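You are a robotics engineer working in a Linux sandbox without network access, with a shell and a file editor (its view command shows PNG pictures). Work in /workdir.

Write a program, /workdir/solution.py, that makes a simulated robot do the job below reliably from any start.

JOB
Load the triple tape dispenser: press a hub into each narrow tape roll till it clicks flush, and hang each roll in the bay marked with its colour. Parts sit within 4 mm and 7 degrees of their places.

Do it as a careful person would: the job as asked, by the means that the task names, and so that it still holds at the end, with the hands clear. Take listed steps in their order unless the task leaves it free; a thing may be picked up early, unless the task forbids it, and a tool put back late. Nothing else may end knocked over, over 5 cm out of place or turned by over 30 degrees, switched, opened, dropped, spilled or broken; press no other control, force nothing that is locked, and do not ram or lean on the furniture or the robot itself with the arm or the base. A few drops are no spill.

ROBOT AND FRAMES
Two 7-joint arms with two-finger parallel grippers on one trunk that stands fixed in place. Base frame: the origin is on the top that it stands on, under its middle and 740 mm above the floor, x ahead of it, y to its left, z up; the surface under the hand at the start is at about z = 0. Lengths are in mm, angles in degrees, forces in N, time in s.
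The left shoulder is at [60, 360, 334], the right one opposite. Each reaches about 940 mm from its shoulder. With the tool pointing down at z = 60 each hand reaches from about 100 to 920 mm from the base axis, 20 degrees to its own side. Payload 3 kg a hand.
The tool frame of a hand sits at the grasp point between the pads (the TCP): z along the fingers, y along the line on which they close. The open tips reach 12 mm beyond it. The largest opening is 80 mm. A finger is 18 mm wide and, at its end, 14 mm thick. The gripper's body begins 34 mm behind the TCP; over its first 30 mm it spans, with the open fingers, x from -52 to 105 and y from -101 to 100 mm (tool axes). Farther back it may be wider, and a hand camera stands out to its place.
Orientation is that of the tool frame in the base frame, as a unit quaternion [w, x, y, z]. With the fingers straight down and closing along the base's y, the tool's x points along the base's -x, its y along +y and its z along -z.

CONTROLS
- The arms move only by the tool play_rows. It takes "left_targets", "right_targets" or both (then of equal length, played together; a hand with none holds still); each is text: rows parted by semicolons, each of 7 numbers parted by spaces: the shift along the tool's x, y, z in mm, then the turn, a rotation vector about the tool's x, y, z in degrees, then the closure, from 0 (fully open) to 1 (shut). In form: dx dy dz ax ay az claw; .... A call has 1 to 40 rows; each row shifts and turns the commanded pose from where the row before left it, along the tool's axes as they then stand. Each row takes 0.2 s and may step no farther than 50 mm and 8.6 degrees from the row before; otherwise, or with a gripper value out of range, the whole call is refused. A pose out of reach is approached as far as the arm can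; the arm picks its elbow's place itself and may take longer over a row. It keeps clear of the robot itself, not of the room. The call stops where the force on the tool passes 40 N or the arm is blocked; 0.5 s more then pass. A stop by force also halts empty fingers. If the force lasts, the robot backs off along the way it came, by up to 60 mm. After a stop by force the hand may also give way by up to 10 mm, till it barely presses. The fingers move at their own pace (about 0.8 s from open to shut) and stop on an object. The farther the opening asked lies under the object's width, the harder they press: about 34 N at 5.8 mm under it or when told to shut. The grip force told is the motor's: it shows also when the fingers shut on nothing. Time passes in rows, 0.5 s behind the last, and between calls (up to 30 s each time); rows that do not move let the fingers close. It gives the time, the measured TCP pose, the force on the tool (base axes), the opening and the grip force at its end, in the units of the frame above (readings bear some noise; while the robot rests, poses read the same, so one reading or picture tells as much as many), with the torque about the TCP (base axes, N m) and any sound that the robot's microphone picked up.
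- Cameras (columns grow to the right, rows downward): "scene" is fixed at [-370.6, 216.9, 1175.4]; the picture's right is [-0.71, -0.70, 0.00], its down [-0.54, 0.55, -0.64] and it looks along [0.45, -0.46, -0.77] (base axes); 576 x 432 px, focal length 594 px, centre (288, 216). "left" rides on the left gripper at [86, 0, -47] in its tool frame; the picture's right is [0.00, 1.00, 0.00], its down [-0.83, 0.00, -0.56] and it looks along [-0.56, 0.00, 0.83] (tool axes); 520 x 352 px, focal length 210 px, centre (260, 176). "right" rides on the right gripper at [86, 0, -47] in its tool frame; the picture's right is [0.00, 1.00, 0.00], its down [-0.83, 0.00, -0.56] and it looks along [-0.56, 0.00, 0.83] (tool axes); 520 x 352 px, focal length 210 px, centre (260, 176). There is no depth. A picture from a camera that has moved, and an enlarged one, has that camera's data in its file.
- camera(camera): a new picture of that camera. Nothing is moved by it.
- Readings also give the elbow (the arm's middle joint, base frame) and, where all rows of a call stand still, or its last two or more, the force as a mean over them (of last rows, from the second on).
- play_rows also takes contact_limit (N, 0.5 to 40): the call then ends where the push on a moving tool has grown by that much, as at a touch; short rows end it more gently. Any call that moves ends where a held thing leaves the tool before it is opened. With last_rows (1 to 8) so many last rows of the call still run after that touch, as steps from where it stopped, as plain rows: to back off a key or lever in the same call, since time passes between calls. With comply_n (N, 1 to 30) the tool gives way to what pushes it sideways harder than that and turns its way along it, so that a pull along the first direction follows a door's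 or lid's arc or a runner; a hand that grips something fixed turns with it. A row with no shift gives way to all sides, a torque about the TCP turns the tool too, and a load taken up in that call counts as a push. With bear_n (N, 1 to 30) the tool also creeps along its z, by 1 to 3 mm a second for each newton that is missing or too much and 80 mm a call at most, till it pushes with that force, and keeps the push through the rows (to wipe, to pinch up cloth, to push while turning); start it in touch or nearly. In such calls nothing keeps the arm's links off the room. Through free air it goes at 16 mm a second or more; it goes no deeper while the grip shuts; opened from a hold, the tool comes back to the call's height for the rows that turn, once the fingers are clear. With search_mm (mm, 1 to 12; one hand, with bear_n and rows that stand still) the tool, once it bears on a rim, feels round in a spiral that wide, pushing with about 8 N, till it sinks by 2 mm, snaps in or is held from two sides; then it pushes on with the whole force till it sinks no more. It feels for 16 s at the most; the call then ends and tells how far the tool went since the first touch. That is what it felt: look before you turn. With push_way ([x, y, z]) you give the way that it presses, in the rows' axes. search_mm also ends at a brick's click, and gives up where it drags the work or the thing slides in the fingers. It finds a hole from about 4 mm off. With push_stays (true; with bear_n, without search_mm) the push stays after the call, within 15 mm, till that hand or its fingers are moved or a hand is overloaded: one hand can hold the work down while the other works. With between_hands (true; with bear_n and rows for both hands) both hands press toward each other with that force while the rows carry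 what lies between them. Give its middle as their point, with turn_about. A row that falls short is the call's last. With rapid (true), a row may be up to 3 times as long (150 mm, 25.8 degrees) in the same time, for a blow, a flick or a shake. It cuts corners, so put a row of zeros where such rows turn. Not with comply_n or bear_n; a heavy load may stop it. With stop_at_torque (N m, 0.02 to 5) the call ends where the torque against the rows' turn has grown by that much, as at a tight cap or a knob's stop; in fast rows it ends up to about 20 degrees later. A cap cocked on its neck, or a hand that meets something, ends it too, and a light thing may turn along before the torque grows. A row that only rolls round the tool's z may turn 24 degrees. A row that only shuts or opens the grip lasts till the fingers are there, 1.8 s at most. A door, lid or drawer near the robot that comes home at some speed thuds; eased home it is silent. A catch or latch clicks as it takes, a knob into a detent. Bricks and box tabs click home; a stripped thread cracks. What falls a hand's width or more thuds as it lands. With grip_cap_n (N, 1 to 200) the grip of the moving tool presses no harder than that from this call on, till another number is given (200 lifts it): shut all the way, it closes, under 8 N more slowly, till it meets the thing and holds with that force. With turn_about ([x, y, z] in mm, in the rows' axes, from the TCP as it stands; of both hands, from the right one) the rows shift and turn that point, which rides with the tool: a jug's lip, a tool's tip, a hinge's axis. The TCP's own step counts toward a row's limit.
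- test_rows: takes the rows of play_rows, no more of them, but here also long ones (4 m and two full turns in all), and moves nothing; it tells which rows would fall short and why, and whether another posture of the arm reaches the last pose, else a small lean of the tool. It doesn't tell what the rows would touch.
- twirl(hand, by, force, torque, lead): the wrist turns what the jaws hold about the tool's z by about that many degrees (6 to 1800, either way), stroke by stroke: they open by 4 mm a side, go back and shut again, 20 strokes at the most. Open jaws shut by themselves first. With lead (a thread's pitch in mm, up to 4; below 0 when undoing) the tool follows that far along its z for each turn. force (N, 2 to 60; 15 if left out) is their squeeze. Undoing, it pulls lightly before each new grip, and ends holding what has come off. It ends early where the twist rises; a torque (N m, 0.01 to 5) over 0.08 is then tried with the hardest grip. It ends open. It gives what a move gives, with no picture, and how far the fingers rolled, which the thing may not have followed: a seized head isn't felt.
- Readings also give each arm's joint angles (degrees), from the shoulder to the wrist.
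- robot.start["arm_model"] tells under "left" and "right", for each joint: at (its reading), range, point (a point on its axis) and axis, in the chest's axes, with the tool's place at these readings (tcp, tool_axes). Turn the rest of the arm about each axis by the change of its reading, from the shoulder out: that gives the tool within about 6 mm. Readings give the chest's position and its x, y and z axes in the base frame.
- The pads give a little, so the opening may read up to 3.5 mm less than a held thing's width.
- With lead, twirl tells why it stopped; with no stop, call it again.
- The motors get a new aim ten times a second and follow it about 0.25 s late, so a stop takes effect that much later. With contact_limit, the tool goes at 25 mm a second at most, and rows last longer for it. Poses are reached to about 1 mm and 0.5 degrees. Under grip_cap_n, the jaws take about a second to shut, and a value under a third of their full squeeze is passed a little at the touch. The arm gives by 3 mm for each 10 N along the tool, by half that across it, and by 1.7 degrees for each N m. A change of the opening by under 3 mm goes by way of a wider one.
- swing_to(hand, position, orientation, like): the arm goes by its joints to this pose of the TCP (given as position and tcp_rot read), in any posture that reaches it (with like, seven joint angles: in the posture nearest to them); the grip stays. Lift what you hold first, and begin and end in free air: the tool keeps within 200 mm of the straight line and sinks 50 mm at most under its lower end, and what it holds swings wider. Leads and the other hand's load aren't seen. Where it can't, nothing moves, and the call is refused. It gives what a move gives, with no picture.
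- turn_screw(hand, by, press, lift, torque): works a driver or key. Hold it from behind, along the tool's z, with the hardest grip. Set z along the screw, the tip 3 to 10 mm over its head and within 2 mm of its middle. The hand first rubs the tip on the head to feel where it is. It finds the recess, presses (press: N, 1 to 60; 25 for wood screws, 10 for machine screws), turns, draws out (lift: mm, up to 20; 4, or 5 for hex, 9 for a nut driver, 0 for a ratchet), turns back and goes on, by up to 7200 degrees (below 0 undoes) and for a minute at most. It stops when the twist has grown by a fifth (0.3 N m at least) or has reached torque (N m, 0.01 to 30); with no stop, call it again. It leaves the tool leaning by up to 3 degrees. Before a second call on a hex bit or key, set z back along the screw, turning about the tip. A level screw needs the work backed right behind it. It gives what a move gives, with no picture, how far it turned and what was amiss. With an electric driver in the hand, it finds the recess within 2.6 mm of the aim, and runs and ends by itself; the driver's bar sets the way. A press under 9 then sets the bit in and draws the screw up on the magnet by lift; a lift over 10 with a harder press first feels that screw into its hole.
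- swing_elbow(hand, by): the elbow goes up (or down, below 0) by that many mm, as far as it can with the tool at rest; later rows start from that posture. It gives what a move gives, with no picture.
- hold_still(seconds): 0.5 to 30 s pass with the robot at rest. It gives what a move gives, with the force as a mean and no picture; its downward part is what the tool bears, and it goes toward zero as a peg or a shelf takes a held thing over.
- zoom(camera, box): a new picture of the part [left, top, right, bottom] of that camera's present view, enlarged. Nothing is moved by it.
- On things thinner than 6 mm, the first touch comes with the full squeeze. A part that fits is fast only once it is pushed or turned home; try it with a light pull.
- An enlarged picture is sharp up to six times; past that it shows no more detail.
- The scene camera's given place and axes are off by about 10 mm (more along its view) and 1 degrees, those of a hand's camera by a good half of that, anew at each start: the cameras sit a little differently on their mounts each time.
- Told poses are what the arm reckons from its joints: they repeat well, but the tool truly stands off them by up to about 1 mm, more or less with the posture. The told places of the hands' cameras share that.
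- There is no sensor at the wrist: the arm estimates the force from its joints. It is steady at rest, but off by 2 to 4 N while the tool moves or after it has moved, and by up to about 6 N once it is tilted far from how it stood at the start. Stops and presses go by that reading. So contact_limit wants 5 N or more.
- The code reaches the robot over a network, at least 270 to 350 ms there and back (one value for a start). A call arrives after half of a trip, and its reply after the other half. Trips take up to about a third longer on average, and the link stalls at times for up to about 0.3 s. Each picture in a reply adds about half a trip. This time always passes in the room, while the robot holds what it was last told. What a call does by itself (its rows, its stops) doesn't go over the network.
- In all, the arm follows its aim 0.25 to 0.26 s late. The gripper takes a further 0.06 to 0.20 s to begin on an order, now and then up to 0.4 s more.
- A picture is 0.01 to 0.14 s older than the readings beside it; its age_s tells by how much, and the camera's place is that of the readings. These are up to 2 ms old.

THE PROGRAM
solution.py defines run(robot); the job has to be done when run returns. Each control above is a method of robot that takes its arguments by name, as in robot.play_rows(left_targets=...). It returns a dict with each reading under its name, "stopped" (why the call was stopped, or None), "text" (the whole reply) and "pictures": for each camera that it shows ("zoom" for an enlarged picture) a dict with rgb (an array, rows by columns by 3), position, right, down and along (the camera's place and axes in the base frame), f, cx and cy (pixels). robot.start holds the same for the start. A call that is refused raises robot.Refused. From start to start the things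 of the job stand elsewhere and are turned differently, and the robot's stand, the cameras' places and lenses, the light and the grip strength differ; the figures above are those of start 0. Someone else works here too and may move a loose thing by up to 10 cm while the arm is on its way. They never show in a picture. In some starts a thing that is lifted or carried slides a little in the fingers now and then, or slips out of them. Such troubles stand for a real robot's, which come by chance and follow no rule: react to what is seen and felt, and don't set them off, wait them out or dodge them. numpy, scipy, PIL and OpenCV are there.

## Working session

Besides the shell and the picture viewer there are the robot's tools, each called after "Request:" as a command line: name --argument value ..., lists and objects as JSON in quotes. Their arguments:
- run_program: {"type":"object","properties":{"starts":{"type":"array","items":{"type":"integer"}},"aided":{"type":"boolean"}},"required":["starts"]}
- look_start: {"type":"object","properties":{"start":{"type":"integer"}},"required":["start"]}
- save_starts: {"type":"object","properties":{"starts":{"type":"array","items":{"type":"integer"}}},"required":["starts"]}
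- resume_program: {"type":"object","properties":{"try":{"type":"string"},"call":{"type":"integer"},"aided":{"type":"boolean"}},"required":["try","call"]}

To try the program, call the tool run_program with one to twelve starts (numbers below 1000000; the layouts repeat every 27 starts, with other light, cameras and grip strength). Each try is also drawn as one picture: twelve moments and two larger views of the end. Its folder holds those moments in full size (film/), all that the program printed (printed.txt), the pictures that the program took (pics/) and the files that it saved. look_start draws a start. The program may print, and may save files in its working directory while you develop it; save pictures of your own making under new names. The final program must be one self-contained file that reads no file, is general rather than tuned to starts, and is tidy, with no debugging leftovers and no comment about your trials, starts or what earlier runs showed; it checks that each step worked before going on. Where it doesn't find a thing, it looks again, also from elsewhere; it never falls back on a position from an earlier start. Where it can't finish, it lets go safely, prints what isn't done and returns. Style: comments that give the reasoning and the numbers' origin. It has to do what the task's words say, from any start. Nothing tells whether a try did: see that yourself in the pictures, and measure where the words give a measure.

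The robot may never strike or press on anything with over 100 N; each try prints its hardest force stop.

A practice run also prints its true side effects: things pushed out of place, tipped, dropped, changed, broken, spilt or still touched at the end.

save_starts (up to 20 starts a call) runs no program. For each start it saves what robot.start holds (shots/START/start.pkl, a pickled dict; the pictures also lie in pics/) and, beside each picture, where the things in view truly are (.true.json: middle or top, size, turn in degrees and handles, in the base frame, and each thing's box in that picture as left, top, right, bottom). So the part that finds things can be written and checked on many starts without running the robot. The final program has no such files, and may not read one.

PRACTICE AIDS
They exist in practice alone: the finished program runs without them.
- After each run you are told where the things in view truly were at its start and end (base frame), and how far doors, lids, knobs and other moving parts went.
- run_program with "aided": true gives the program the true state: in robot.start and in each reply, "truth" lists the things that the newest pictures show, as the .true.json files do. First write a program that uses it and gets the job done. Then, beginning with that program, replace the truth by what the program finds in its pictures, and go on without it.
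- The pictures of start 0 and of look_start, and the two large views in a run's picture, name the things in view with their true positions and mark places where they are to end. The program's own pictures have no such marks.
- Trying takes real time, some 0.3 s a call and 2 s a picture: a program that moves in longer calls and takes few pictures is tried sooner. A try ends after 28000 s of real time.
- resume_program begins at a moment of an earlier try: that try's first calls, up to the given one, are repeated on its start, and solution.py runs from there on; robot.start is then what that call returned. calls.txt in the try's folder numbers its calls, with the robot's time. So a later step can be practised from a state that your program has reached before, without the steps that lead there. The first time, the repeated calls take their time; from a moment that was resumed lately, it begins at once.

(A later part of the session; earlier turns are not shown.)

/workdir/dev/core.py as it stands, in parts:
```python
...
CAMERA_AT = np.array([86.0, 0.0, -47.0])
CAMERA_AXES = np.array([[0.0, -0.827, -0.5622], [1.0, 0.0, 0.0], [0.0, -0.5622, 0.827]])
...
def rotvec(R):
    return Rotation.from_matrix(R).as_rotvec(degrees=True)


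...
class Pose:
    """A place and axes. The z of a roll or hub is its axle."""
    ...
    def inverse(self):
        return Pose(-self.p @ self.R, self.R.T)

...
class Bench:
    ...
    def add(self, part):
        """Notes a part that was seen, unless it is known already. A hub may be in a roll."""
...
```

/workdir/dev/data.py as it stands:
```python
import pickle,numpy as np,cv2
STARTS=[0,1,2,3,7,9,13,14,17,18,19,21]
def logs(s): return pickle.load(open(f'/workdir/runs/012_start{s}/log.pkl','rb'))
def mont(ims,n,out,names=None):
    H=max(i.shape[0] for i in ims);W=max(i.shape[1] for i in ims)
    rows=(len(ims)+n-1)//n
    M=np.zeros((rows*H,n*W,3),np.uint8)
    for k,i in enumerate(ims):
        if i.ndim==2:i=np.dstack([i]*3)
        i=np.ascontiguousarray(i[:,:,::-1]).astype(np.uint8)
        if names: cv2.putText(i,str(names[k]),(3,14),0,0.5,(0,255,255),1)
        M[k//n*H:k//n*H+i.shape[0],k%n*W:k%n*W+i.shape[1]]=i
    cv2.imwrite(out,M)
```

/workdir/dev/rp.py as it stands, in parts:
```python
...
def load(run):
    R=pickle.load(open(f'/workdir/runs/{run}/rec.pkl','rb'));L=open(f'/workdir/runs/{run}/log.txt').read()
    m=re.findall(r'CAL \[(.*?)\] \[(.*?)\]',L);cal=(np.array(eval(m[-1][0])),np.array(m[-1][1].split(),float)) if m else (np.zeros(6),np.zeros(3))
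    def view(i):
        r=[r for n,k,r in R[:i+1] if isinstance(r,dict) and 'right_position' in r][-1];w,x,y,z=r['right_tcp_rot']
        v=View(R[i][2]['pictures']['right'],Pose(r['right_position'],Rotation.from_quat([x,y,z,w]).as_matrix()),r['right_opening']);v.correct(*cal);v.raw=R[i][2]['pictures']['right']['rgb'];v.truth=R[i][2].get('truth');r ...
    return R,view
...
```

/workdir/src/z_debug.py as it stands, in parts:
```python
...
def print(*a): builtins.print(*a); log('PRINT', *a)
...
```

```bash
cd /workdir; cat src/e_job.py
```

```text
# ----------------------------------------------------------------------------------- the job

# The left arm goes by way of LEFT_VIA to wait high over its own side, with its elbow up.
LEFT_VIA = Pose([350, 250, 550], down(180))
LEFT_PARK, LEFT_PARK_JOINTS = Pose([328, 172, 895], down(145, -65)), [35, -45, 0, 100, 0, 60, 0]
# Where the bench is looked at from: x, and y from the dispenser. Each view spans 600 by 900.
SURVEY = [(330, -270), (340, 60), (300, 260), (190, -240), (170, 200), (410, -400), (380, -90)]
SWING_Z = 150.0  # the hand may sink while the arm changes its posture
MOST_STEPS = 80  # an undisturbed job takes 13
MOST_SETBACKS = 9  # in a row


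class Job:
    def __init__(self, robot):
        self.robot = robot
        self.arm, self.left = Arm(robot, "right"), Arm(robot, "left")
        self.bench = Bench()
        self.calibration = None
        self.view = None              # the latest picture
        self.held = self.grip = None  # what the hand holds, and how

    # Moving and looking

    def travel(self, goal):
        """Goes to the goal. The elbow drifts sideways on the way, which costs reach and may bring
        it to the wall; before it does, it is set upright where there is air under the hand."""
        arm, bench = self.arm, self.bench
        trip = (arm.pose, goal, arm.opening, self.held, self.grip)
        poses = bench.way(*trip)
        if bench.foresee(arm.joints, poses)[0] < len(poses):
            poses = bench.way(*trip, lowest=SWING_Z)
        upright = False
        while poses:
            count, clear = bench.foresee(arm.joints, poses)
            if count < len(poses):
                halts = [i for i, pose in enumerate([arm.pose, *poses])
                         if pose.p[2] > SWING_Z and (i or not upright)] or [len(poses)]
                count = max((i for i in halts if i <= count), default=halts[0])
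            if count > clear:
                raise Setback("the elbow would touch the wall")
            if count:
                arm.go(*poses[:count])
            poses, upright = poses[count:], True
            if poses and (joints := posture(arm.pose)) is not None:
                with contextlib.suppress(self.robot.Refused):
                    arm.swing(arm.pose, joints)

    def look(self):
        picture = self.robot.camera(camera="right")["pictures"]["right"]
        self.view = View(picture, self.arm.pose, self.arm.opening)
        if self.calibration:
            self.view.correct(*self.calibration)
        return self.view

    def look_over(self, x, y, z=320.0, turn=None, pitch=30.0):
        """A picture from above (x, y). At a pitch of 30 the camera looks straight down."""
        out = np.array([x, y, SHOULDER[2]]) - SHOULDER
        short = max(0, norm(out) - 560)  # this far the arm reaches at that height and pitch
        if turn is None:  # where the arm falls short, the picture's long side points outward
            turn = 80 if short else 0
        tool = Pose([x, y, z] - short * unit(out), down(bearing(out) + 180 - turn, pitch))
        self.travel(self.bench.within_reach(tool))
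        if not self.held:
            self.arm.jaws(80)
        return self.look()

    def look_at(self, points, near):
        """A picture that shows the points, from a pose as close to the given one as will do."""
        def cost(tool):  # reach, room and a steep, full view weigh far more than a detour
            view = self.view.moved(tool, self.arm.opening).past(self.load(tool))
            slant = 1 - unit(view.eye.p - points)[:, 2].min()
            room = self.bench.room(tool, view.opening, self.held)
            return (600 * (1 - view.shows(points).mean()) + 1000 * max(0, slant - 0.25)
                    + 0.3 * norm(tool.p - near.p) + 100 * self.bench.overhang(tool(HAND))
                    + 30 * max(0, 15 - room) + 1000 * (self.bench.elbow_room(posture(tool)) < 30))

        # With its side of the hand lowered, the camera would look too far along the bench.
        near = near @ Pose(R=rot(max(0, -10 - to_polar(near)[5]) * Y))
        shifts = [0 * Z, *50 * spokes(8), *100 * spokes(8), *150 * spokes(8)]
        self.travel(min((self.bench.within_reach(near + shift) for shift in shifts), key=cost))
        return self.look()

    def load(self, tool):
        return [(tool @ self.grip.pose, self.held.radius)] if self.held else []

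    def view_of(self, part, view):
        """The view, less what the hand's load and the other things hide of this part."""
        return view.past(self.bench.blockers(but=[part, self.held]) + self.load(view.tool),
                         self.bench.dispenser)

    def begin(self, shift):
        """Clears the bench of the left arm, and calibrates the right hand's camera."""
        if self.left.pose.p[2] < 800:
            for arm in (self.left, self.arm):  # first up, clear of the leaflets
                arm.go(arm.pose + max(0, 340 - arm.pose.p[2]) * Z)
            self.left.go(LEFT_VIA)
            self.left.swing(LEFT_PARK, LEFT_PARK_JOINTS)
        views = [self.look_over(330 + shift, -40), self.look_over(430, -310 + shift)]
        landmarks = [hub.p for view in views for hub in standing_hubs(view)]
        for pose in filter(None, map(dispenser_in, views)):
            self.bench.dispenser = pose
            landmarks.append(pose(MARK_Y * Y))
        if not landmarks:
            raise Setback("neither a hub nor the dispenser is in sight")
        # Turn the wrist over the landmark where the arm is most at ease.
        x, y, _ = min(landmarks, key=lambda p: abs(apart(p, SHOULDER) - 420) + abs(p[0] - 280))
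        views += [self.look_over(x + shift, y, 200, turn, 0) for turn in (80, -5, -90, -175)]
        self.calibration = calibrate(views)
        return views

    # Finding the things

    def survey(self, views=(), shift=0):
        """Finds all the things anew, from more and more places till none is missing."""
        seen = {view: parts_in(view) for view in views}
        if self.bench.pressed:  # the bays show best from straight above
            view = self.look_over(*self.bench.bay("green").p[:2] + shift)
            seen[view] = parts_in(view)
        for count, (x, y) in enumerate(SURVEY):
            middle = self.bench.dispenser.p[1] if self.bench.dispenser else 0
            view = self.look_over(x + shift, middle + y + shift)
            seen[view] = parts_in(view)
            if count and not (missing := self.gather(seen, thorough=count > 1)):
                return
        raise Setback(f"not found: {', '.join(missing)}")

    def gather(self, seen, thorough):
        """Merges the sightings of the views into the bench; tells what is missing."""
        bench, views = self.bench, list(seen)
        if not any(map(self.locate_dispenser, reversed(views))):
            return ["the dispenser"]
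        sights = [(view, part) for view in reversed(views) for part in seen[view]]
        bench.rolls, bench.hubs = {}, []
        for colour in (*BAY_X, None):
            if colour in bench.filled and (pose := self.hanging(colour, views)):
                bench.rolls[colour] = Part(pose, colour)
            groups = clusters([s for s in sights if s[1].colour == colour],
                              lambda sight: sight[1].pose.p, 15)
            for group in sorted(groups, key=len, reverse=True):
                part = group[0][1]
                part.pose, support = settle([view for view, _ in group], part, part.pose)
                if len(group) > 1 and support > 0.55:
                    bench.add(part)
        for part in bench.missing() if thorough else []:
            part.pose = self.search(part, views)
            if part.pose:
                bench.add(part)
        board = roll_board([view.past(bench.blockers()) for view in views])
        bench.board = board or bench.board
        return [part.name for part in bench.missing()] + ([] if board else ["the roll board"])

    def search(self, part, views):
        """The pose of a part that may be anywhere and any way up, or None."""
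        def vacant(points):
            return self.bench.gaps(points, but=[part]) > 3

        best = (None, 0.42)
        for middle in colour_clouds(views, part.colour or "dark", vacant):
            steep = sorted((view for view in views if view.shows(middle)),
                           key=lambda view: -unit(view.eye.p - middle)[2])[:3]
            steep = [self.view_of(part, view) for view in steep]
            pose, support = settle(steep, part, any_pose(steep, part.colour or "dark", middle))
            support -= 0.1 * (len(steep) < min(2, len(views)))  # one view leaves the range unsure
            # A part in a bay sinks little more than its radius into the dispenser's hull.
            depth = -self.bench.gap(pose(drum_points(part.radius)), [part])
            if support > best[1] and depth < 1.25 * part.radius:
                best = (pose, support)
        return best[0]

    def hanging(self, colour, views):
        """The pose of this roll if it stands in its bay."""
        views = [view.past([], self.bench.dispenser) for view in views]
        pose, support = fit(views, self.bench.bay(colour), roll_outline(colour),
                            np.array([0.5, 0.5, 2, 0.3, 0.3, 0]), (4, 2.5, 1.5))
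        rim = pose(drum_points(ROLL_R) * [1, 1, 0.8])
        coloured = max(share_of(view, colour, rim) for view in views)
        # An empty bay's walls give edges too, so the colour has to be there as well.
        return pose if support > 0.45 and coloured > 0.5 else None

    def locate_dispenser(self, view):
        """Updates the dispenser's pose; tells whether the view shows it."""
        view = view.past(self.load(view.tool))
        if pose := dispenser_in(view):
            mark = pose([0, MARK_Y, MARK_Z])
            guess = pose + (view.ground(view.pixel(mark), MARK_Z) - mark)
            self.bench.move_dispenser(fit([view], guess, marks_outline, FLAT_TURN, (3, 1.5))[0])
        return pose is not None

    def seek_dispenser(self):
        x, y, _ = self.bench.dispenser(MARK_Y * Y)
        if not any(self.locate_dispenser(self.look_over(min(x + dx, 440), y + dy))
                   for dx, dy in ((30, 0), (110, 110), (0, -130), (-60, 130))):
            raise Setback("the dispenser's marks are not in sight")

    def find(self, part, near):
        """Looks at a part from close by and updates its pose. Gives the view."""
        bench = self.bench
        rim, dispenser = part.pose(drum_points(part.radius + 8)), bench.dispenser
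        whole = self.look_at(rim, near)
        if dispenser_has_moved(whole, dispenser):
            self.seek_dispenser()
            if apart(dispenser.p, bench.dispenser.p) > 8:
                raise Moved("the dispenser has been moved")
            whole = self.look_at(rim, near)
        view = self.view_of(part, whole)
        pose, support = settle([view], part, part.pose)
        if support < 0.5:
            pose = next((seen.pose for seen in parts_in(whole) if seen.colour == part.colour
                         and bench.gap(seen.pose.p[None], [part]) > 0), None)
            pose = settle([view], part, pose)[0] if pose else self.search(part, [whole])
            if pose is None or apart(pose.p, part.pose.p) > 130:
                raise Setback(f"{part.name} is no longer where it was")
        shift, part.pose = apart(pose.p, part.pose.p), pose
        if shift > 8 or bench.hangs(part):
            raise Moved(f"{part.name} has moved")
        return view

    # Taking and putting down

    def hold_for(self, place, grip, part):
        """The hold for a planned step, which may use up the 3 mm that the plan left spare."""
        for shift in (0 * Z, 3 * Z, *3 * spokes(8)):
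            if tool := self.bench.best_hold(place + shift, grip, part)[1]:
                return tool + -shift
        raise Moved(f"there is no room for the hand with {part.name}")

    def grasp(self, part, grip):
        """Shuts the fingers on a part, after two looks at it from close by."""
        arm = self.arm
        arm.jaws(grip.opening)
        views = [self.find(part, above(self.hold_for(part.pose, grip, part), 100))]
        tool = self.hold_for(part.pose, grip, part)
        self.travel(above(tool, up=way_out(tool, grip)))
        # A second, slanted view gives height and tilt, and shows that the part is still there.
        views.append(self.view_of(part, self.look()))
        pose, _ = settle(views, part, part.pose)
        if fit(views[1:], pose, part.outline, FREE / 50, (2, 1.5))[1] < 0.4:
            raise Moved(f"{part.name} has moved")
        part.pose = turned_like(pose, tool @ grip.pose)
        tool = part.pose @ grip.pose.inverse()
        if arm.feel(tool + 30 * way_out(tool, grip), tool) > 4:
            raise Setback(f"the fingers met something on the way to {part.name}")
        arm.sounds.clear()
        arm.jaws(0)
        if not arm.holds(grip.width):
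            raise Setback(f"the fingers missed {part.name}")
        self.held, self.grip = part, grip._replace(pose=arm.pose.inverse() @ part.pose)

    def take(self, part, grip):
        self.grasp(part, grip)
        self.arm.go(self.arm.pose + 30 * Z, above(self.arm.pose), step=15)

    def check_grip(self, view):
        """Measures how the held part sits now; it can slide and pivot between the pads."""
        part, guess = self.held, self.grip.pose
        if not self.arm.holds(self.grip.width):
            raise Setback(f"{part.name} has slipped out of the hand")
        # The pads set it square to them, and it stays so.
        closing = np.round(abs(guess.R[1]))
        square = frame(guess.axis * (Y if closing[2] else X + Z), guess.R[:, 0])
        guess = Pose(R=square @ guess.R.T) @ guess
        pose, support = fit([view], view.tool @ guess, part.outline,
                            np.r_[10 - 8 * closing, 0.5 + 10 * closing], (14, 8, 5, 3, 2))
        if support < 0.45:
            raise Setback(f"{part.name} does not sit in the hand as it should")
        self.grip = self.grip._replace(pose=view.tool.inverse() @ pose)

    def aim(self, tool):
        """Looks at the held part again, and shifts its hold by what it has slid since."""
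        place = tool @ self.grip.pose
        self.check_grip(self.look())
        return turned_like(place, tool @ self.grip.pose) @ self.grip.pose.inverse()

    def release(self):
        arm = self.arm
        arm.jaws(self.grip.opening)
        self.held.pose, out = arm.pose @ self.grip.pose, way_out(arm.pose, self.grip)
        self.held = self.grip = None
        arm.go(arm.pose + 30 * out, above(arm.pose, up=out), step=20)

    def put(self, place):
        """Lowers the held part at this place till it touches, and lets go."""
        tool = self.hold_for(place, self.grip, self.held)
        self.travel(above(tool))
        tool = self.aim(tool)
        if self.arm.feel(tool + 25 * Z, tool) > 16:  # at a spare spot, a board may lie under it
            raise Setback(f"something is in the way of {self.held.name}")
        self.release()

    def carry(self, part, places, most=np.inf):
        """Moves a part to the best of the places, given with their costs; tells if one would do."""
        bench = self.bench
        choices = [WALL_GRIPS] if bench.bare(part) else [PIN_GRIPS, CANTED_GRIPS]
        for grips in (*choices, edge_grips(part.radius)):
            best = (most, None, None)
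            for grip in grips:
                first = bench.best_hold(part.pose, grip, part)[0]
                for place, cost in places.items():
                    cost += first + apart(place.p, part.pose.p) / 20
                    if cost < best[0]:
                        cost += bench.best_hold(place, grip, part)[0]
                    if cost < best[0]:
                        best = (cost, grip, place)
            if best[1]:
                self.take(part, best[1])
                self.put(best[2])
                return True
        return False

    # Pressing

    def check_seat(self, roll, grip):
        """Makes sure that the roll lies flat, and that a hole shows through its bore."""
        view = self.find(roll, above(self.hold_for(roll.pose, grip, roll), 120))
        # One view from above tells little of the tilt, so ask whether a flat roll fits it.
        level = Pose(view.ground(view.pixel(roll.pose.p), BOARD_Z + HALF))
        roll.pose, flat = fit([view], level, roll.outline, FLAT, (3, 2, 1.5))
        hole, support = fit([view], roll.pose + -HALF * Z, hole_outline, FLAT, (7, 4, 2))
        if flat < 0.55 or support < 0.4 or apart(hole.p, roll.pose.p) > 7.5:
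            raise Setback(f"{roll.name} does not lie over a hole")

    def press(self, hub, roll, grip):
        """Brings the hub to the roll. Its chamfer finds the bore from 2 off."""
        arm = self.arm
        self.take(hub, grip)
        for _ in range(3):
            self.check_seat(roll, self.grip)
            self.check_grip(self.view)
            tool = self.hold_for(roll.pose, self.grip, roll)
            self.travel(above(tool))
            tool = self.aim(tool)
            view = self.view_of(roll, self.view)
            if fit([view], roll.pose, roll.outline, FLAT / 50, (3, 2))[1] < 0.3:
                continue  # the roll is gone from under the hub
            if arm.feel(tool + 32 * Z, tool, step=3) < 14:  # on the rim it stops 20 to 24 short
                self.bench.hubs.remove(hub)
                self.bench.filled.add(roll.colour)
                return self.push_home(roll)
            arm.go(above(tool), step=15)
        raise Setback(f"the hub does not enter {roll.name}")

    def push_home(self, roll):
        """Presses the hub down till it snaps; the board stops its drum flush with the roll."""
        arm = self.arm
        for force in (14, 25):  # gently first, and well under the 40 N at which the arm stops
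            arm.play([np.zeros(6)] * 8, bear_n=force, push_way=(-Z @ arm.pose.R).tolist())
            proud = (arm.pose @ self.grip.pose).p[2] - BOARD_Z - HALF
            arm.play([np.r_[force / 4 * Z @ arm.pose.R, 0, 0, 0]])  # the arm gave 0.3 mm per N
            if arm.sounds[-1:] == ["snap"]:
                break
        self.release()
        # A hub that fell into the roll may have snapped before; it is then home, and silent.
        if arm.sounds[-1:] != ["snap"] and proud > 1:
            raise Setback(f"the hub has not snapped into {roll.name}")
        self.bench.pressed.add(roll.colour)

    # Hanging

    def hang(self, roll):
        """Lowers the held roll into its bay till its pins lie on the bottom of the slots."""
        arm, bench = self.arm, self.bench
        self.grip = self.grip._replace(opening=BAY_OPENING)
        for _ in range(3):
            marks = bench.dispenser(grid(range(-75, 76, 25), [MARK_Y - 18, MARK_Y + 18], [MARK_Z]))
            tool = self.hold_for(bench.bay(roll.colour), self.grip, roll)
            if not self.locate_dispenser(self.look_at(marks, above(tool, 115))):
                self.seek_dispenser()
            tool = self.hold_for(bench.bay(roll.colour), self.grip, roll)
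            self.travel(tool + 110 * Z)
            tool = self.aim(tool)
            if dispenser_has_moved(self.view, bench.dispenser):
                continue
            # At 85 up, the roll is 11 over the walls. On top of these its pins would stop 25 short.
            if arm.feel(tool + 85 * Z, tool + -2 * Z) < 12:
                break
            arm.go(tool + 110 * Z, step=15)
        else:
            raise Setback(f"{roll.name} does not go into its bay")
        self.release()
        roll.pose = self.hanging(roll.colour, [self.look()]) or roll.pose + 25 * Z
        if arm.sounds[-1:] == ["pop"]:
            bench.pressed.discard(roll.colour)
            raise Setback(f"the hub has come loose in {roll.name}")
        if not bench.hangs(roll):
            raise Setback(f"{roll.name} does not hang in its bay")

    # Choosing the next step. Each of these tells whether it found something to do.

    def pin_costs(self, part, place=None):
        return np.array([self.bench.best_hold(place or part.pose, grip, part)[0]
                         for grip in PIN_GRIPS])

    def seat_one(self):
        """Lays a roll over a hole of the board."""
        bench = self.bench
        moves = [(roll, Pose(hole + HALF * Z))
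                 for roll in bench.at_hand() for hole in bench.board(HOLES)
                 if roll.colour not in {None, *bench.pressed} and not bench.seated(roll)
                 and bench.free(hole, roll)]
        moves.sort(key=lambda move: apart(move[0].pose.p, move[1].p))
        return any(self.pin_costs(roll, place).min() < np.inf and self.carry(roll, {place: 0})
                   for roll, place in moves)

    def press_one(self):
        bench = self.bench
        seated = list(filter(bench.seated, bench.at_hand()))
        for roll in seated:
            if roll.colour in bench.filled - bench.pressed:  # its hub sits loose
                self.grasp(roll, PIN_GRIPS[self.pin_costs(roll).argmin()])
                self.push_home(roll)
                return True
        # A hub goes in with the lean that it was taken with, so pair them to suit both ends.
        hubs = [part for part in bench.at_hand() if not part.colour]
        rolls = list(filter(bench.bare, seated))[:len(hubs)]
        costs = {part: np.minimum(self.pin_costs(part), 1000) for part in rolls + hubs}
        hubs = min(itertools.permutations(hubs, len(rolls)), key=lambda hubs: sum(
            (costs[hub] + costs[roll]).min() for hub, roll in zip(hubs, rolls)))
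        for hub, roll in zip(hubs, rolls):
            # If no lean suits both well, the hub is first moved to a spare spot instead.
            cost = costs[hub] + costs[roll]
            if cost.min() < min(costs[hub].min() + costs[roll].min() + 40, 1000):
                self.press(hub, roll, PIN_GRIPS[cost.argmin()])
                return True
        return False

    def stand_one(self):
        """Stands a pressed roll on its edge: the hand takes the pin at a lean of 45 degrees, and
        leans as far the other way. It stands 38 beside a free hole, so wholly on the board."""
        bench = self.bench
        rolls = [part for part in bench.at_hand() if part.colour in bench.pressed]
        # The roll that is easiest to get at goes first, as that makes room for the others.
        for most, roll in itertools.product((90, 150, np.inf), rolls):
            spots = [hole for hole in bench.board(HOLES) if bench.free(hole, roll)]
            spots += [bench.spare_spot(roll)] if most > 90 else []
            places = [Pose(spot + ROLL_R * Z + 38 * axle, frame(axle, Z))
                      for spot in spots for axle in spokes(16)]
            if self.carry(roll, {place: bench.best_hold(place, edge_grips(ROLL_R)[0], roll)[0]
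                                 for place in places
                                 if bench.gap(place(drum_points(ROLL_R)), [roll]) > 10}, most):
                return True
        return False

    def hang_one(self):
        """Takes a standing roll by its faces and hangs it in its bay."""
        bench = self.bench
        for roll, grip in itertools.product(bench.at_hand(), edge_grips(ROLL_R)):
            if (roll.colour in bench.pressed and roll.pose.tilt > 45
                    and bench.best_hold(roll.pose, grip, roll)[1]):
                self.take(roll, grip)
                self.hang(roll)
                return True
        return False

    def set_one_aside(self, parts):
        """Moves a part that is in the way, or hard to get at, to a spare spot.

        It is laid flat, unless it can only be taken by its faces, as in a bay.
        """
        for part in sorted(parts, key=lambda part: -part.pose.p[2]):
            spot = self.bench.spare_spot(part)
            places = {Pose(spot + part.radius * Z, frame(axle, Z)): 100 for axle in spokes(8)[:4]}
            places[Pose(spot + (HALF if self.bench.bare(part) else PIN_HALF) * Z)] = 0
            if not part.set_aside and self.carry(part, places):
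                part.set_aside = True
                return True
        return False

    def step(self):
        """Does the next thing that is due. All hubs go in before a roll is hung, if they can."""
        bench = self.bench
        waiting = [part for part in bench.at_hand()
                   if not bench.seated(part) and part.colour not in bench.pressed]
        if not (self.seat_one() or self.press_one() or self.set_one_aside(waiting)
                or self.hang_one() or self.stand_one() or self.set_one_aside(bench.at_hand())):
            raise Setback("the hand cannot get at the parts that are left")

    def let_go(self):
        """After a setback: sets down what is still held where it was, and draws the hand back."""
        arm = self.arm
        arm.note(self.robot.hold_still(seconds=1.0))
        if self.held and arm.sounds[-1:] == ["pop"]:
            self.bench.pressed.discard(self.held.colour)
        if self.held and arm.holds(self.grip.width):
            tool = self.hold_for(self.held.pose, self.grip, self.held)
            self.travel(above(tool))
            arm.feel(tool + 30 * Z, tool)
            self.release()
        else:
            self.held = self.grip = None
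            arm.jaws(min(80, arm.opening + 8))
            if arm.pose.p[2] < 140:
                arm.go(arm.pose + -15 * arm.pose.axis, above(arm.pose), step=20)

    def set_down_here(self):
        """The last resort for a part that cannot be taken back."""
        if self.held and self.arm.holds(self.grip.width):
            self.arm.feel(self.arm.pose + (15 - self.arm.pose.p[2]) * Z)
            self.release()


def run(robot):
    job = Job(robot)
    setbacks, known, upset = 0, False, False
    for _ in range(MOST_STEPS):
        try:
            if upset:
                job.let_go()
                upset = False
            # New tries look from other places, and come at the parts from other sides.
            shift = (0, 30, -20)[setbacks % 3]
            job.bench.lean, job.bench.turn = ((0, 0), (20, -70), (10, 60))[setbacks // 2 % 3]
            if not known:
                job.survey(() if job.calibration else job.begin(shift), shift)
                if not job.bench.unhung():
                    return
            job.step()
            setbacks, known = 0, bool(job.bench.unhung())  # the finished job gets a last look
        except (Setback, robot.Refused) as setback:
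            print(f"Setback: {setback}")
            setbacks, known, upset = setbacks + 1, isinstance(setback, Moved), True
            if setbacks == MOST_SETBACKS:
                break
    for way_to_let_go in (job.let_go, job.set_down_here):
        with contextlib.suppress(Setback, robot.Refused):
            way_to_let_go()
    print(f"Not done: no roll hangs in these bays: {', '.join(job.bench.unhung())}")
```

```bash
cd /workdir; cat src/z_debug.py; grep -h CAL runs/02[37]*/log.txt; ls dev; cat dev/rp.py; ls runs/027_start237
```

```text
# ---- development logging
import pickle, time, traceback, sys, builtins
np.set_printoptions(precision=1, suppress=True, linewidth=200)
LOGF = globals().get('LOGF', 'log.txt')
def log(*a, **k):
    with open(LOGF, 'a') as f: builtins.print(*a, file=f, **k)
def print(*a): builtins.print(*a); log('PRINT', *a)
def _fmt(a):
    if isinstance(a, Part) and a.pose is None: return a.name
    if isinstance(a, Part): return f'{a.colour or "hub"}{a.pose.p}t{a.pose.tilt:.1f}'
    if isinstance(a, Pose): return f'P{a.p}t{a.tilt:.1f}'
    if isinstance(a, Grip): return _fmt(a.pose)
    if isinstance(a, (list, tuple)): return '[' + ','.join(map(_fmt, a)) + ']'
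    if isinstance(a, View): return 'V'
    if isinstance(a, dict): return '{}'
    if isinstance(a, float): return f'{a:.2f}'
    return str(a)
class Spy:
    def __init__(s, r):
        s.r = r; s.start = r.start; s.Refused = r.Refused; s.rec = [('start', {}, r.start)]; s.T = {}; s.cpu = time.process_time()
    def __getattr__(s, n):
        def call(**k):
            cpu = time.process_time() - s.cpu
            try: r = getattr(s.r, n)(**k)
            except s.Refused as e:
                s.rec.append((n, k, str(e))); log('REFUSED', n, e); raise
            s.rec.append((n, k, r))
            h = 'left' if 'left_targets' in k or k.get('hand') == 'left' else 'right'
            if h + '_position' in r:
                ex = [l[:150] for l in r['text'].split('\n') if not l.startswith(('time', 'left', 'right', 'chest', 'stops so', 'hardest', 'head'))]
                log(f'   {len(s.rec)-1} {sys._getframe(2).f_code.co_name} {n[:4]} {h[0]} t{r["time"]} cpu{cpu:.1f}', r[h + '_position'], 'F', np.round(r[h + '_contact_force']).astype(int).tolist(), 'op', r[h + '_opening'], 'q', np.round(r[h + '_joint angles']).astype(int).tolist(), ex or '')
            else:
                log(f'   {len(s.rec)-1} {n}')
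                for t in r.get('truth') or []:
                    if 'leaflet' in t['name'] or not ('tape' in t['name'] or 'hub' in t['name']): continue
                    key = (t['name'], tuple(t['centre']), t['tilt'])
                    if key not in s.T: s.T[key] = 1; log('      TRUE', t['name'], t['centre'], t['yaw'], t['tilt'])
            s.cpu = time.process_time()
            return r
        return call
def _trace(cls, names):
    for n in names:
        if not hasattr(cls, n): continue
        def wrap(f, n=n):
            def g(self, *a, **k):
                log('>', n, *map(_fmt, a)); r = f(self, *a, **k)
                log('<', n, *[_fmt(x) for x in a if isinstance(x, Part)], '=', _fmt(r), 'grip', _fmt(self.grip))
                if n == 'survey': log('  BENCH', _fmt(self.bench.parts()), _fmt(self.bench.dispenser), _fmt(self.bench.board), self.bench.pressed)
                return r
            return g
        setattr(cls, n, wrap(getattr(cls, n)))
_trace(Job, 'survey gather search grasp put press push_home check_grip hang let_go'.split())
_fit = fit
def fit(views, guess, outline, *a, **k):
    r = _fit(views, guess, outline, *a, **k); f = sys._getframe(1); c = f.f_code.co_name
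    if c == 'settle': c = f.f_back.f_code.co_name
    if hasattr(Job, c) and c not in ('gather','locate_dispenser') and (c!='hanging' or r[1]>0.4): log('      fit', c, len(views), outline.__name__, _fmt(r))
    return r
_cal = calibrate
def calibrate(v):
    r = _cal(v); log('CAL', np.round(r[0], 2).tolist(), r[1]); return r
_run = run
def run(robot):
    spy = Spy(robot)
    try: _run(spy)
    except Exception as e: log(*[f'  TB {f.name}:{f.lineno} {f.line}' for f in traceback.extract_tb(e.__traceback__) if f.name!='g'], sep='\n'); print('CRASH', repr(e))
    if LOGF == 'log.txt': pickle.dump(spy.rec, open('rec.pkl', 'wb'))

CAL [-0.94, -3.72, 0.56, -0.08, 0.0, 0.42] [0.4 0.9 0.6]
CAL [1.24, 3.03, -2.69, 0.03, 0.48, 0.55] [ 0.9 -0.3  0.5]
CAL [-3.05, 2.09, -2.4, 0.4, 0.14, -0.16] [1.  0.6 0.6]
CAL [-2.98, 1.84, 8.86, -0.08, 0.03, -0.29] [ 0.3 -1.3  0.7]
CAL [-4.3, -1.58, -1.5, -0.48, -0.16, -0.04] [-1.   0.8  0.7]
CAL [-0.12, 1.69, -6.37, -0.1, 0.05, -0.18] [-0.3  0.8  0.5]
CAL [-1.6, 4.1, 13.5, -0.01, 0.17, -0.58] [0.6 0.7 0.7]
CAL [-1.82, 5.2, 1.8, 0.35, 0.65, 0.12] [1.2 0.7 0.7]
CAL [3.97, -1.64, 5.54, -0.06, 0.71, -0.7] [-0.7 -0.5  0.6]
CAL [5.46, 1.72, -7.59, 0.31, 0.71, -0.46] [ 0.2 -0.6  0.5]
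CAL [2.63, -2.12, 5.12, -0.35, 0.41, -0.42] [-0.4  0.8  0.6]
CAL [3.79, 0.73, -10.7, 0.66, 0.25, -0.59] [ 1.1 -0.   0.7]
CAL [-0.03, 3.43, 2.53, 0.45, 0.34, -0.14] [0.3 1.2 0.7]
CAL [2.49, 0.73, 25.23, 0.27, 0.01, 0.03] [0.9 0.2 0.5]
CAL [-0.94, 1.05, -5.71, -0.05, -0.12, -0.26] [-0.6  0.   0.7]
CAL [-1.87, -5.84, 1.5, -0.65, -0.13, 0.02] [ 1.  -0.6  0.6]
CAL [-4.89, 2.06, -2.56, -0.08, -0.19, -0.24] [ 0.7 -0.7  0.6]
CAL [1.52, 6.58, -5.35, -0.04, -0.32, 0.28] [0.3 1.1 0.8]
CAL [4.54, -1.1, -13.59, 0.12, 0.08, 0.68] [-0.8  0.4  0.8]
CAL [4.57, -3.42, 1.47, 0.16, 0.12, -0.34] [0.8 0.3 0.6]
CAL [5.34, 2.71, -0.15, 0.32, 0.15, 0.09] [1.2 0.1 0.8]
CAL [-0.38, -6.01, -0.57, 0.12, 0.37, 0.27] [ 0.5 -0.9  0.7]
CAL [6.54, -8.9, -20.34, -1.94, -0.66, 0.13] [  0.7  -0.5 -10.7]
CAL [1.28, 2.68, -6.68, 0.03, 0.22, -0.16] [-0.6  0.9  0.8]
a.png
b.png
cal.pkl
collect012.py
core.py
data.py
drop.py
drop2.py
ed.py
geo.py
ik.pkl
ikdata.py
ikfit.py
kin.py
lg.sh
lib0.py
m0.png
m1.png
m2.png
mont.py
ob.pkl
p0.py
plans.sh
res114.py
res76.py
rp.py
stands.py
sum.py
survey.py
t.py
t_ba.py
t_bias.py
t_det.py
t_edge.py
t_hub.py
t_land.py
t_marks.py
t_moved.py
t_orth.py
t_plan.py
t_up.py
t_yel.py
truth.py
up.pkl
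"""helpers to look at a recorded run"""
import sys,pickle,re;sys.path.insert(0,'/workdir/dev')
from core import *
from data import mont
np.set_printoptions(precision=1,suppress=True,linewidth=200)
def load(run):
    R=pickle.load(open(f'/workdir/runs/{run}/rec.pkl','rb'));L=open(f'/workdir/runs/{run}/log.txt').read()
    m=re.findall(r'CAL \[(.*?)\] \[(.*?)\]',L);cal=(np.array(eval(m[-1][0])),np.array(m[-1][1].split(),float)) if m else (np.zeros(6),np.zeros(3))
    def view(i):
        r=[r for n,k,r in R[:i+1] if isinstance(r,dict) and 'right_position' in r][-1];w,x,y,z=r['right_tcp_rot']
        v=View(R[i][2]['pictures']['right'],Pose(r['right_position'],Rotation.from_quat([x,y,z,w]).as_matrix()),r['right_opening']);v.correct(*cal);v.raw=R[i][2]['pictures']['right']['rgb'];v.truth=R[i][2].get('truth');return v
    return R,view
def draw(v,pose,outline,k=2,w=110):
    c=v.pixel(pose.p);M=np.array([[k,0,w*k-k*c[0]],[0,k,w*k-k*c[1]]]);im=cv2.warpAffine(v.raw,M,(int(2*w*k),int(2*w*k)),flags=cv2.INTER_CUBIC)
    im=np.clip((im/255)**0.7*300,0,255).astype(np.uint8)
    pts,pix,n,f=find_edges(v,pose,outline,2.5)
    for u in v.pixel(pose(pts)):cv2.circle(im,tuple(np.round(M@[*u,1]).astype(int)),1,(255,255,0),-1)
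    for u in pix[f]:cv2.circle(im,tuple(np.round(M@[*u,1]).astype(int)),1,(0,255,255),-1)
    return im
if __name__=='__main__':
    R,view=load(sys.argv[1]);I=list(map(int,sys.argv[2:]));mont([np.clip((view(i).raw/255)**.75*290,0,255) for i in I],min(len(I),2 if len(I)<5 else 3),'/tmp/a.png',I)
calls.txt
film
film.png
log.txt
pics
printed.txt
rec.pkl
solution.py
```

```bash
cd /workdir; cat > /tmp/t.py <<'E'
import sys;sys.path.insert(0,'/workdir/dev')
from rp import *
R,view=load('027_start237')
for i,(n,k,r) in enumerate(R[:60]):
    if n=='camera':
        v=view(i);print(i,v.offset,v.f,r['pictures']['right'].get('age_s'), v.told.p, list(r.keys())[:30]); 
print(R[10][2]['text'])
print(R[22][2]['text'])
print(R[21][2]['text'])
E
python /tmp/t.py; grep CAL runs/027*/log.txt
```

```text
10 [  1.4  -0.1 -12.5] 210.5 0.023 [298.2 -78.9 391.1] ['stopped', 'text', 'taken', 'pictures']
12 [  1.6  -0.9 -12.1] 210.5 0.031 [ 382.3 -317.8  391.9] ['stopped', 'text', 'taken', 'pictures']
14 [  4.3  -7.4 -10. ] 210.5 0.027 [ 322.6 -168.3  238. ] ['stopped', 'text', 'taken', 'pictures']
16 [  7.    2.7 -10. ] 210.5 0.043 [ 295.8 -269.5  236.6] ['stopped', 'text', 'taken', 'pictures']
18 [-2.9  6.4 -9.9] 210.5 0.048 [ 395.3 -305.4  236. ] ['stopped', 'text', 'taken', 'pictures']
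22 [ -7.   -3.5 -10. ] 210.5 0.039 [ 439.9 -209.1  237.9] ['stopped', 'text', 'taken', 'pictures']
25 [  0.7  -2.7 -12.1] 210.5 0.027 [ 297.  -662.5  391.9] ['stopped', 'text', 'taken', 'pictures']
27 [  2.1  -1.7 -12. ] 210.5 0.035 [ 290.2 -370.3  392.6] ['stopped', 'text', 'taken', 'pictures']
30 [  1.4  -8.4 -10. ] 210.5 0.028 [ 135.9 -694.5  199.6] ['stopped', 'text', 'taken', 'pictures']
32 [  1.5  -8.4 -10. ] 210.5 0.022 [  89.9 -695.9  115. ] ['stopped', 'text', 'taken', 'pictures']
38 [  1.1  -8.6 -10.3] 210.5 0.051 [ 140.4 -695.2  199.6] ['stopped', 'text', 'taken', 'pictures']
40 [ 1.5 -8.3 -9.7] 210.5 0.034 [  90.  -694.8  115. ] ['stopped', 'text', 'taken', 'pictures']
45 [ 1.4 -8.4 -9.7] 210.5 0.03 [ 113.  -672.6  115.2] ['stopped', 'text', 'taken', 'pictures']
50 [  4.9  -6.9 -10.2] 210.5 0.043 [ 279.1 -743.1  208.6] ['stopped', 'text', 'taken', 'pictures']
52 [ 4.6 -7.1 -9.9] 210.5 0.022 [ 317.7 -710.7  115. ] ['stopped', 'text', 'taken', 'pictures']
57 [  4.8  -7.  -10.5] 210.5 0.027 [ 292.6 -617.4  114.9] ['stopped', 'text', 'taken', 'pictures']
taken
taken
time: 46.6
left_position: [327.5, 172.1, 895.1]
left_tcp_rot: [0.512, 0.252, 0.805, -0.162]
left_contact_force: [-0.3, 4.4, -5.5]
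left_torque: [-0.31, -0.39, -0.36]
left_opening: 79.9
left_grasp_force: 0.0
left_joint angles: [34.0, -45.1, 0.4, 100.2, 0.7, 60.0, -0.2]
left_elbow: [-76.9, 452.2, 616.2]
right_position: [365.3, -231.9, 200.5]
right_tcp_rot: [-0.001, 0.987, 0.158, 0.003]
right_contact_force: [1.2, -1.0, -0.6]
right_torque: [-0.03, 0.18, -0.11]
right_opening: 79.9
right_grasp_force: 0.1
right_joint angles: [33.0, -26.2, -12.1, 166.8, -8.5, 38.9, -169.4]
right_elbow: [12.9, -411.0, 653.0]
right joints allow a turn about the tool's z of: [340.0, -80.0]
chest position: [-0.0, 0.0, 334.0]
chest axes: [[1.0, 0.0, 0.0], [0.0, 1.0, 0.0], [0.0, 0.0, 1.0]]
runs/027_start216/log.txt:CAL [-0.03, 3.43, 2.53, 0.45, 0.34, -0.14] [0.3 1.2 0.7]
runs/027_start217/log.txt:CAL [2.49, 0.73, 25.23, 0.27, 0.01, 0.03] [0.9 0.2 0.5]
runs/027_start220/log.txt:CAL [-0.94, 1.05, -5.71, -0.05, -0.12, -0.26] [-0.6  0.   0.7]
runs/027_start223/log.txt:CAL [-1.87, -5.84, 1.5, -0.65, -0.13, 0.02] [ 1.  -0.6  0.6]
runs/027_start225/log.txt:CAL [-4.89, 2.06, -2.56, -0.08, -0.19, -0.24] [ 0.7 -0.7  0.6]
runs/027_start226/log.txt:CAL [1.52, 6.58, -5.35, -0.04, -0.32, 0.28] [0.3 1.1 0.8]
runs/027_start227/log.txt:CAL [4.54, -1.1, -13.59, 0.12, 0.08, 0.68] [-0.8  0.4  0.8]
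runs/027_start228/log.txt:CAL [4.57, -3.42, 1.47, 0.16, 0.12, -0.34] [0.8 0.3 0.6]
runs/027_start231/log.txt:CAL [5.34, 2.71, -0.15, 0.32, 0.15, 0.09] [1.2 0.1 0.8]
runs/027_start233/log.txt:CAL [-0.38, -6.01, -0.57, 0.12, 0.37, 0.27] [ 0.5 -0.9  0.7]
runs/027_start237/log.txt:CAL [6.54, -8.9, -20.34, -1.94, -0.66, 0.13] [  0.7  -0.5 -10.7]
runs/027_start239/log.txt:CAL [1.28, 2.68, -6.68, 0.03, 0.22, -0.16] [-0.6  0.9  0.8]
```

```bash
cd /workdir; cat > /tmp/t.py <<'E'
import sys,glob;sys.path.insert(0,'/workdir/dev')
from rp import *
np.set_printoptions(precision=2)
def show(name,r):
    w,x,y,z=r['right_tcp_rot'];T=Pose(r['right_position'],Rotation.from_quat([x,y,z,w]).as_matrix());p=r['pictures']['right']
    C=T.inverse()@Pose(p['position'],np.c_[p['right'],p['down'],p['along']]);D=Pose(CAMERA_AT,CAMERA_AXES).inverse()@C
    print(name,D.p,rotvec(D.R),p['f'],p['cx'],p['cy'],p['rgb'].shape, r['chest position'])
seen=set()
for f in sorted(glob.glob('shots/*/start.pkl'),key=lambda f:int(f.split('/')[1])):
    show(f.split('/')[1],pickle.load(open(f,'rb')));seen.add(f.split('/')[1])
for f in sorted(glob.glob('runs/02[37]*/rec.pkl')):
    s=f.split('start')[1].split('/')[0]
    if s not in seen: show(s,pickle.load(open(f,'rb'))[0][2])
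E
python /tmp/t.py
```

```text
0 [ 0.8   0.31 -0.64] [-0.05 -0.08 -0.  ] 210.5 260.0 176.0 (352, 520, 3) [-0.0, 0.0, 333.8]
1 [-0.13  1.39  0.1 ] [ 0.02 -0.1   0.04] 210.5 260.0 176.0 (352, 520, 3) [-0.1, 0.1, 334.0]
2 [-0.7   0.39 -0.58] [ 0.03 -0.03 -0.01] 210.5 260.0 176.0 (352, 520, 3) [-0.1, -0.0, 334.1]
3 [ 0.4   1.64 -0.1 ] [ 0.   -0.03  0.04] 210.5 260.0 176.0 (352, 520, 3) [0.2, -0.2, 334.1]
4 [-0.8   0.53 -0.61] [ 0.    0.02 -0.  ] 210.5 260.0 176.0 (352, 520, 3) [0.0, -0.1, 334.1]
5 [-0.3   1.52  0.07] [ 0.01 -0.05 -0.14] 210.5 260.0 176.0 (352, 520, 3) [-0.1, 0.0, 334.1]
6 [0.3  1.66 0.04] [ 0.01  0.13 -0.04] 210.5 260.0 176.0 (352, 520, 3) [0.1, -0.0, 333.9]
7 [-0.06  1.38 -0.07] [-0.06 -0.03  0.05] 210.5 260.0 176.0 (352, 520, 3) [-0.1, -0.0, 333.8]
8 [-0.57  0.08 -0.82] [-0.02 -0.   -0.02] 210.5 260.0 176.0 (352, 520, 3) [-0.1, -0.1, 334.0]
9 [-0.2  -0.41 -1.  ] [-0.02 -0.05 -0.03] 210.5 260.0 176.0 (352, 520, 3) [0.1, 0.1, 333.9]
10 [ 0.8   0.12 -0.53] [-0.07 -0.02  0.09] 210.5 260.0 176.0 (352, 520, 3) [-0.1, -0.1, 333.9]
11 [-1.57  0.31 -0.63] [ 0.13  0.1  -0.02] 210.5 260.0 176.0 (352, 520, 3) [0.1, 0.2, 334.0]
12 [ 0.78  0.97 -0.19] [-0.03  0.    0.13] 210.5 260.0 176.0 (352, 520, 3) [-0.2, -0.1, 333.9]
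13 [ 0.7   0.89 -0.24] [-0.04 -0.07 -0.1 ] 210.5 260.0 176.0 (352, 520, 3) [-0.0, 0.0, 334.0]
14 [-0.9   1.13  0.29] [0.03 0.05 0.02] 210.5 260.0 176.0 (352, 520, 3) [-0.1, 0.0, 334.2]
15 [-0.67  0.15 -0.59] [ 0.09  0.12 -0.02] 210.5 260.0 176.0 (352, 520, 3) [0.1, -0.1, 333.9]
16 [ 1.07  0.84 -0.52] [ 0.   -0.08  0.02] 210.5 260.0 176.0 (352, 520, 3) [0.0, 0.0, 333.8]
17 [-0.7   0.84 -0.52] [0.   0.04 0.03] 210.5 260.0 176.0 (352, 520, 3) [-0.1, -0.1, 334.1]
18 [0.   1.39 0.1 ] [ 0.   -0.02 -0.03] 210.5 260.0 176.0 (352, 520, 3) [0.0, 0.0, 334.0]
19 [ 0.2  -0.07 -1.14] [-0.02 -0.02  0.01] 210.5 260.0 176.0 (352, 520, 3) [-0.1, 0.3, 334.0]
20 [ 0.9   0.6  -0.89] [ 0.03 -0.01  0.07] 210.5 260.0 176.0 (352, 520, 3) [0.1, 0.1, 333.9]
21 [ 1.2   0.97 -0.19] [-0.01 -0.12 -0.02] 210.5 260.0 176.0 (352, 520, 3) [-0.0, -0.1, 334.1]
22 [ 1.1   0.26 -0.91] [-0.02 -0.02  0.06] 210.5 260.0 176.0 (352, 520, 3) [0.0, 0.0, 334.0]
23 [-1.3   0.61 -0.35] [0.04 0.1  0.04] 210.5 260.0 176.0 (352, 520, 3) [-0.0, -0.1, 334.0]
24 [-0.9   0.89 -0.24] [ 0.04 -0.    0.01] 210.5 260.0 176.0 (352, 520, 3) [-0.1, 0.0, 334.0]
25 [-0.8   0.67 -0.27] [0.04 0.06 0.01] 210.5 260.0 176.0 (352, 520, 3) [0.0, -0.1, 333.9]
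26 [-0.6   0.23 -0.69] [ 0.03  0.05 -0.14] 210.5 260.0 176.0 (352, 520, 3) [-0.1, 0.3, 333.8]
110 [ 0.6  0.8 -0.1] [-0.02  0.09 -0.05] 210.5 260.0 176.0 (352, 520, 3) [0.0, -0.1, 333.9]
111 [-0.22  1.01 -0.25] [-0.09  0.02  0.03] 210.5 260.0 176.0 (352, 520, 3) [-0.2, 0.1, 334.1]
113 [0.7  1.19 0.2 ] [ 0.06 -0.01  0.03] 210.5 260.0 176.0 (352, 520, 3) [0.2, -0.2, 334.0]
114 [-1.    0.62 -0.55] [-0.03 -0.1   0.03] 210.5 260.0 176.0 (352, 520, 3) [0.0, -0.0, 334.1]
116 [ 0.77 -0.15 -1.19] [ 0.11 -0.05  0.1 ] 210.5 260.0 176.0 (352, 520, 3) [0.0, 0.1, 334.0]
121 [ 0.77  0.21 -0.67] [-0.03  0.03  0.03] 210.5 260.0 176.0 (352, 520, 3) [-0.0, 0.0, 334.0]
122 [ 0.67  1.   -0.05] [-0.02  0.05 -0.03] 210.5 260.0 176.0 (352, 520, 3) [0.0, -0.1, 333.9]
126 [0.97 1.39 0.1 ] [-0.09 -0.07  0.05] 210.5 260.0 176.0 (352, 520, 3) [-0.1, 0.0, 333.9]
127 [-0.5   0.16 -1.31] [-0.   -0.03  0.04] 210.5 260.0 176.0 (352, 520, 3) [0.0, 0.1, 334.0]
128 [-0.77  0.53 -0.24] [-0.1   0.    0.07] 210.5 260.0 176.0 (352, 520, 3) [0.0, 0.1, 333.8]
133 [ 1.1   0.39 -0.74] [-0.08 -0.06  0.04] 210.5 260.0 176.0 (352, 520, 3) [-0.1, 0.0, 334.0]
134 [ 0.2   1.95 -0.21] [ 0.07 -0.04  0.07] 210.5 260.0 176.0 (352, 520, 3) [0.2, 0.2, 334.0]
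216 [ 0.82  0.62 -0.39] [-0.03  0.01 -0.07] 210.5 260.0 176.0 (352, 520, 3) [0.0, -0.0, 334.1]
217 [ 0.3   1.33 -0.18] [-0.05 -0.14 -0.06] 210.5 260.0 176.0 (352, 520, 3) [-0.0, 0.2, 334.1]
220 [ 0.    0.02 -0.92] [-0.   -0.04  0.01] 210.5 260.0 176.0 (352, 520, 3) [-0.2, 0.1, 334.1]
223 [-0.73  1.21 -0.18] [-0.05 -0.07  0.11] 210.5 260.0 176.0 (352, 520, 3) [-0.1, -0.1, 334.1]
225 [-0.9   1.19 -0.16] [ 0.06 -0.01  0.06] 210.5 260.0 176.0 (352, 520, 3) [0.0, -0.1, 334.0]
226 [ 1.1   0.48 -0.52] [ 0.03 -0.06  0.08] 210.5 260.0 176.0 (352, 520, 3) [-0.2, 0.1, 333.9]
227 [ 0.2  -0.21 -1.11] [-0.05 -0.04  0.01] 210.5 260.0 176.0 (352, 520, 3) [-0.0, -0.1, 333.9]
228 [ 0.27  1.31 -0.32] [ 0.07 -0.03  0.11] 210.5 260.0 176.0 (352, 520, 3) [0.1, -0.1, 334.1]
231 [-0.6   1.3   0.04] [-0.11  0.1   0.03] 210.5 260.0 176.0 (352, 520, 3) [0.2, 0.1, 333.9]
233 [-0.9   1.17 -0.29] [ 0.03 -0.09 -0.04] 210.5 260.0 176.0 (352, 520, 3) [0.0, -0.1, 334.1]
237 [-1.12  0.88 12.57] [0.04 0.03 0.09] 210.5 260.0 176.0 (352, 520, 3) [-0.0, 0.0, 334.0]
239 [ 1.    0.21 -1.03] [-0.    0.05 -0.03] 210.5 260.0 176.0 (352, 520, 3) [-0.0, 0.0, 334.0]
```

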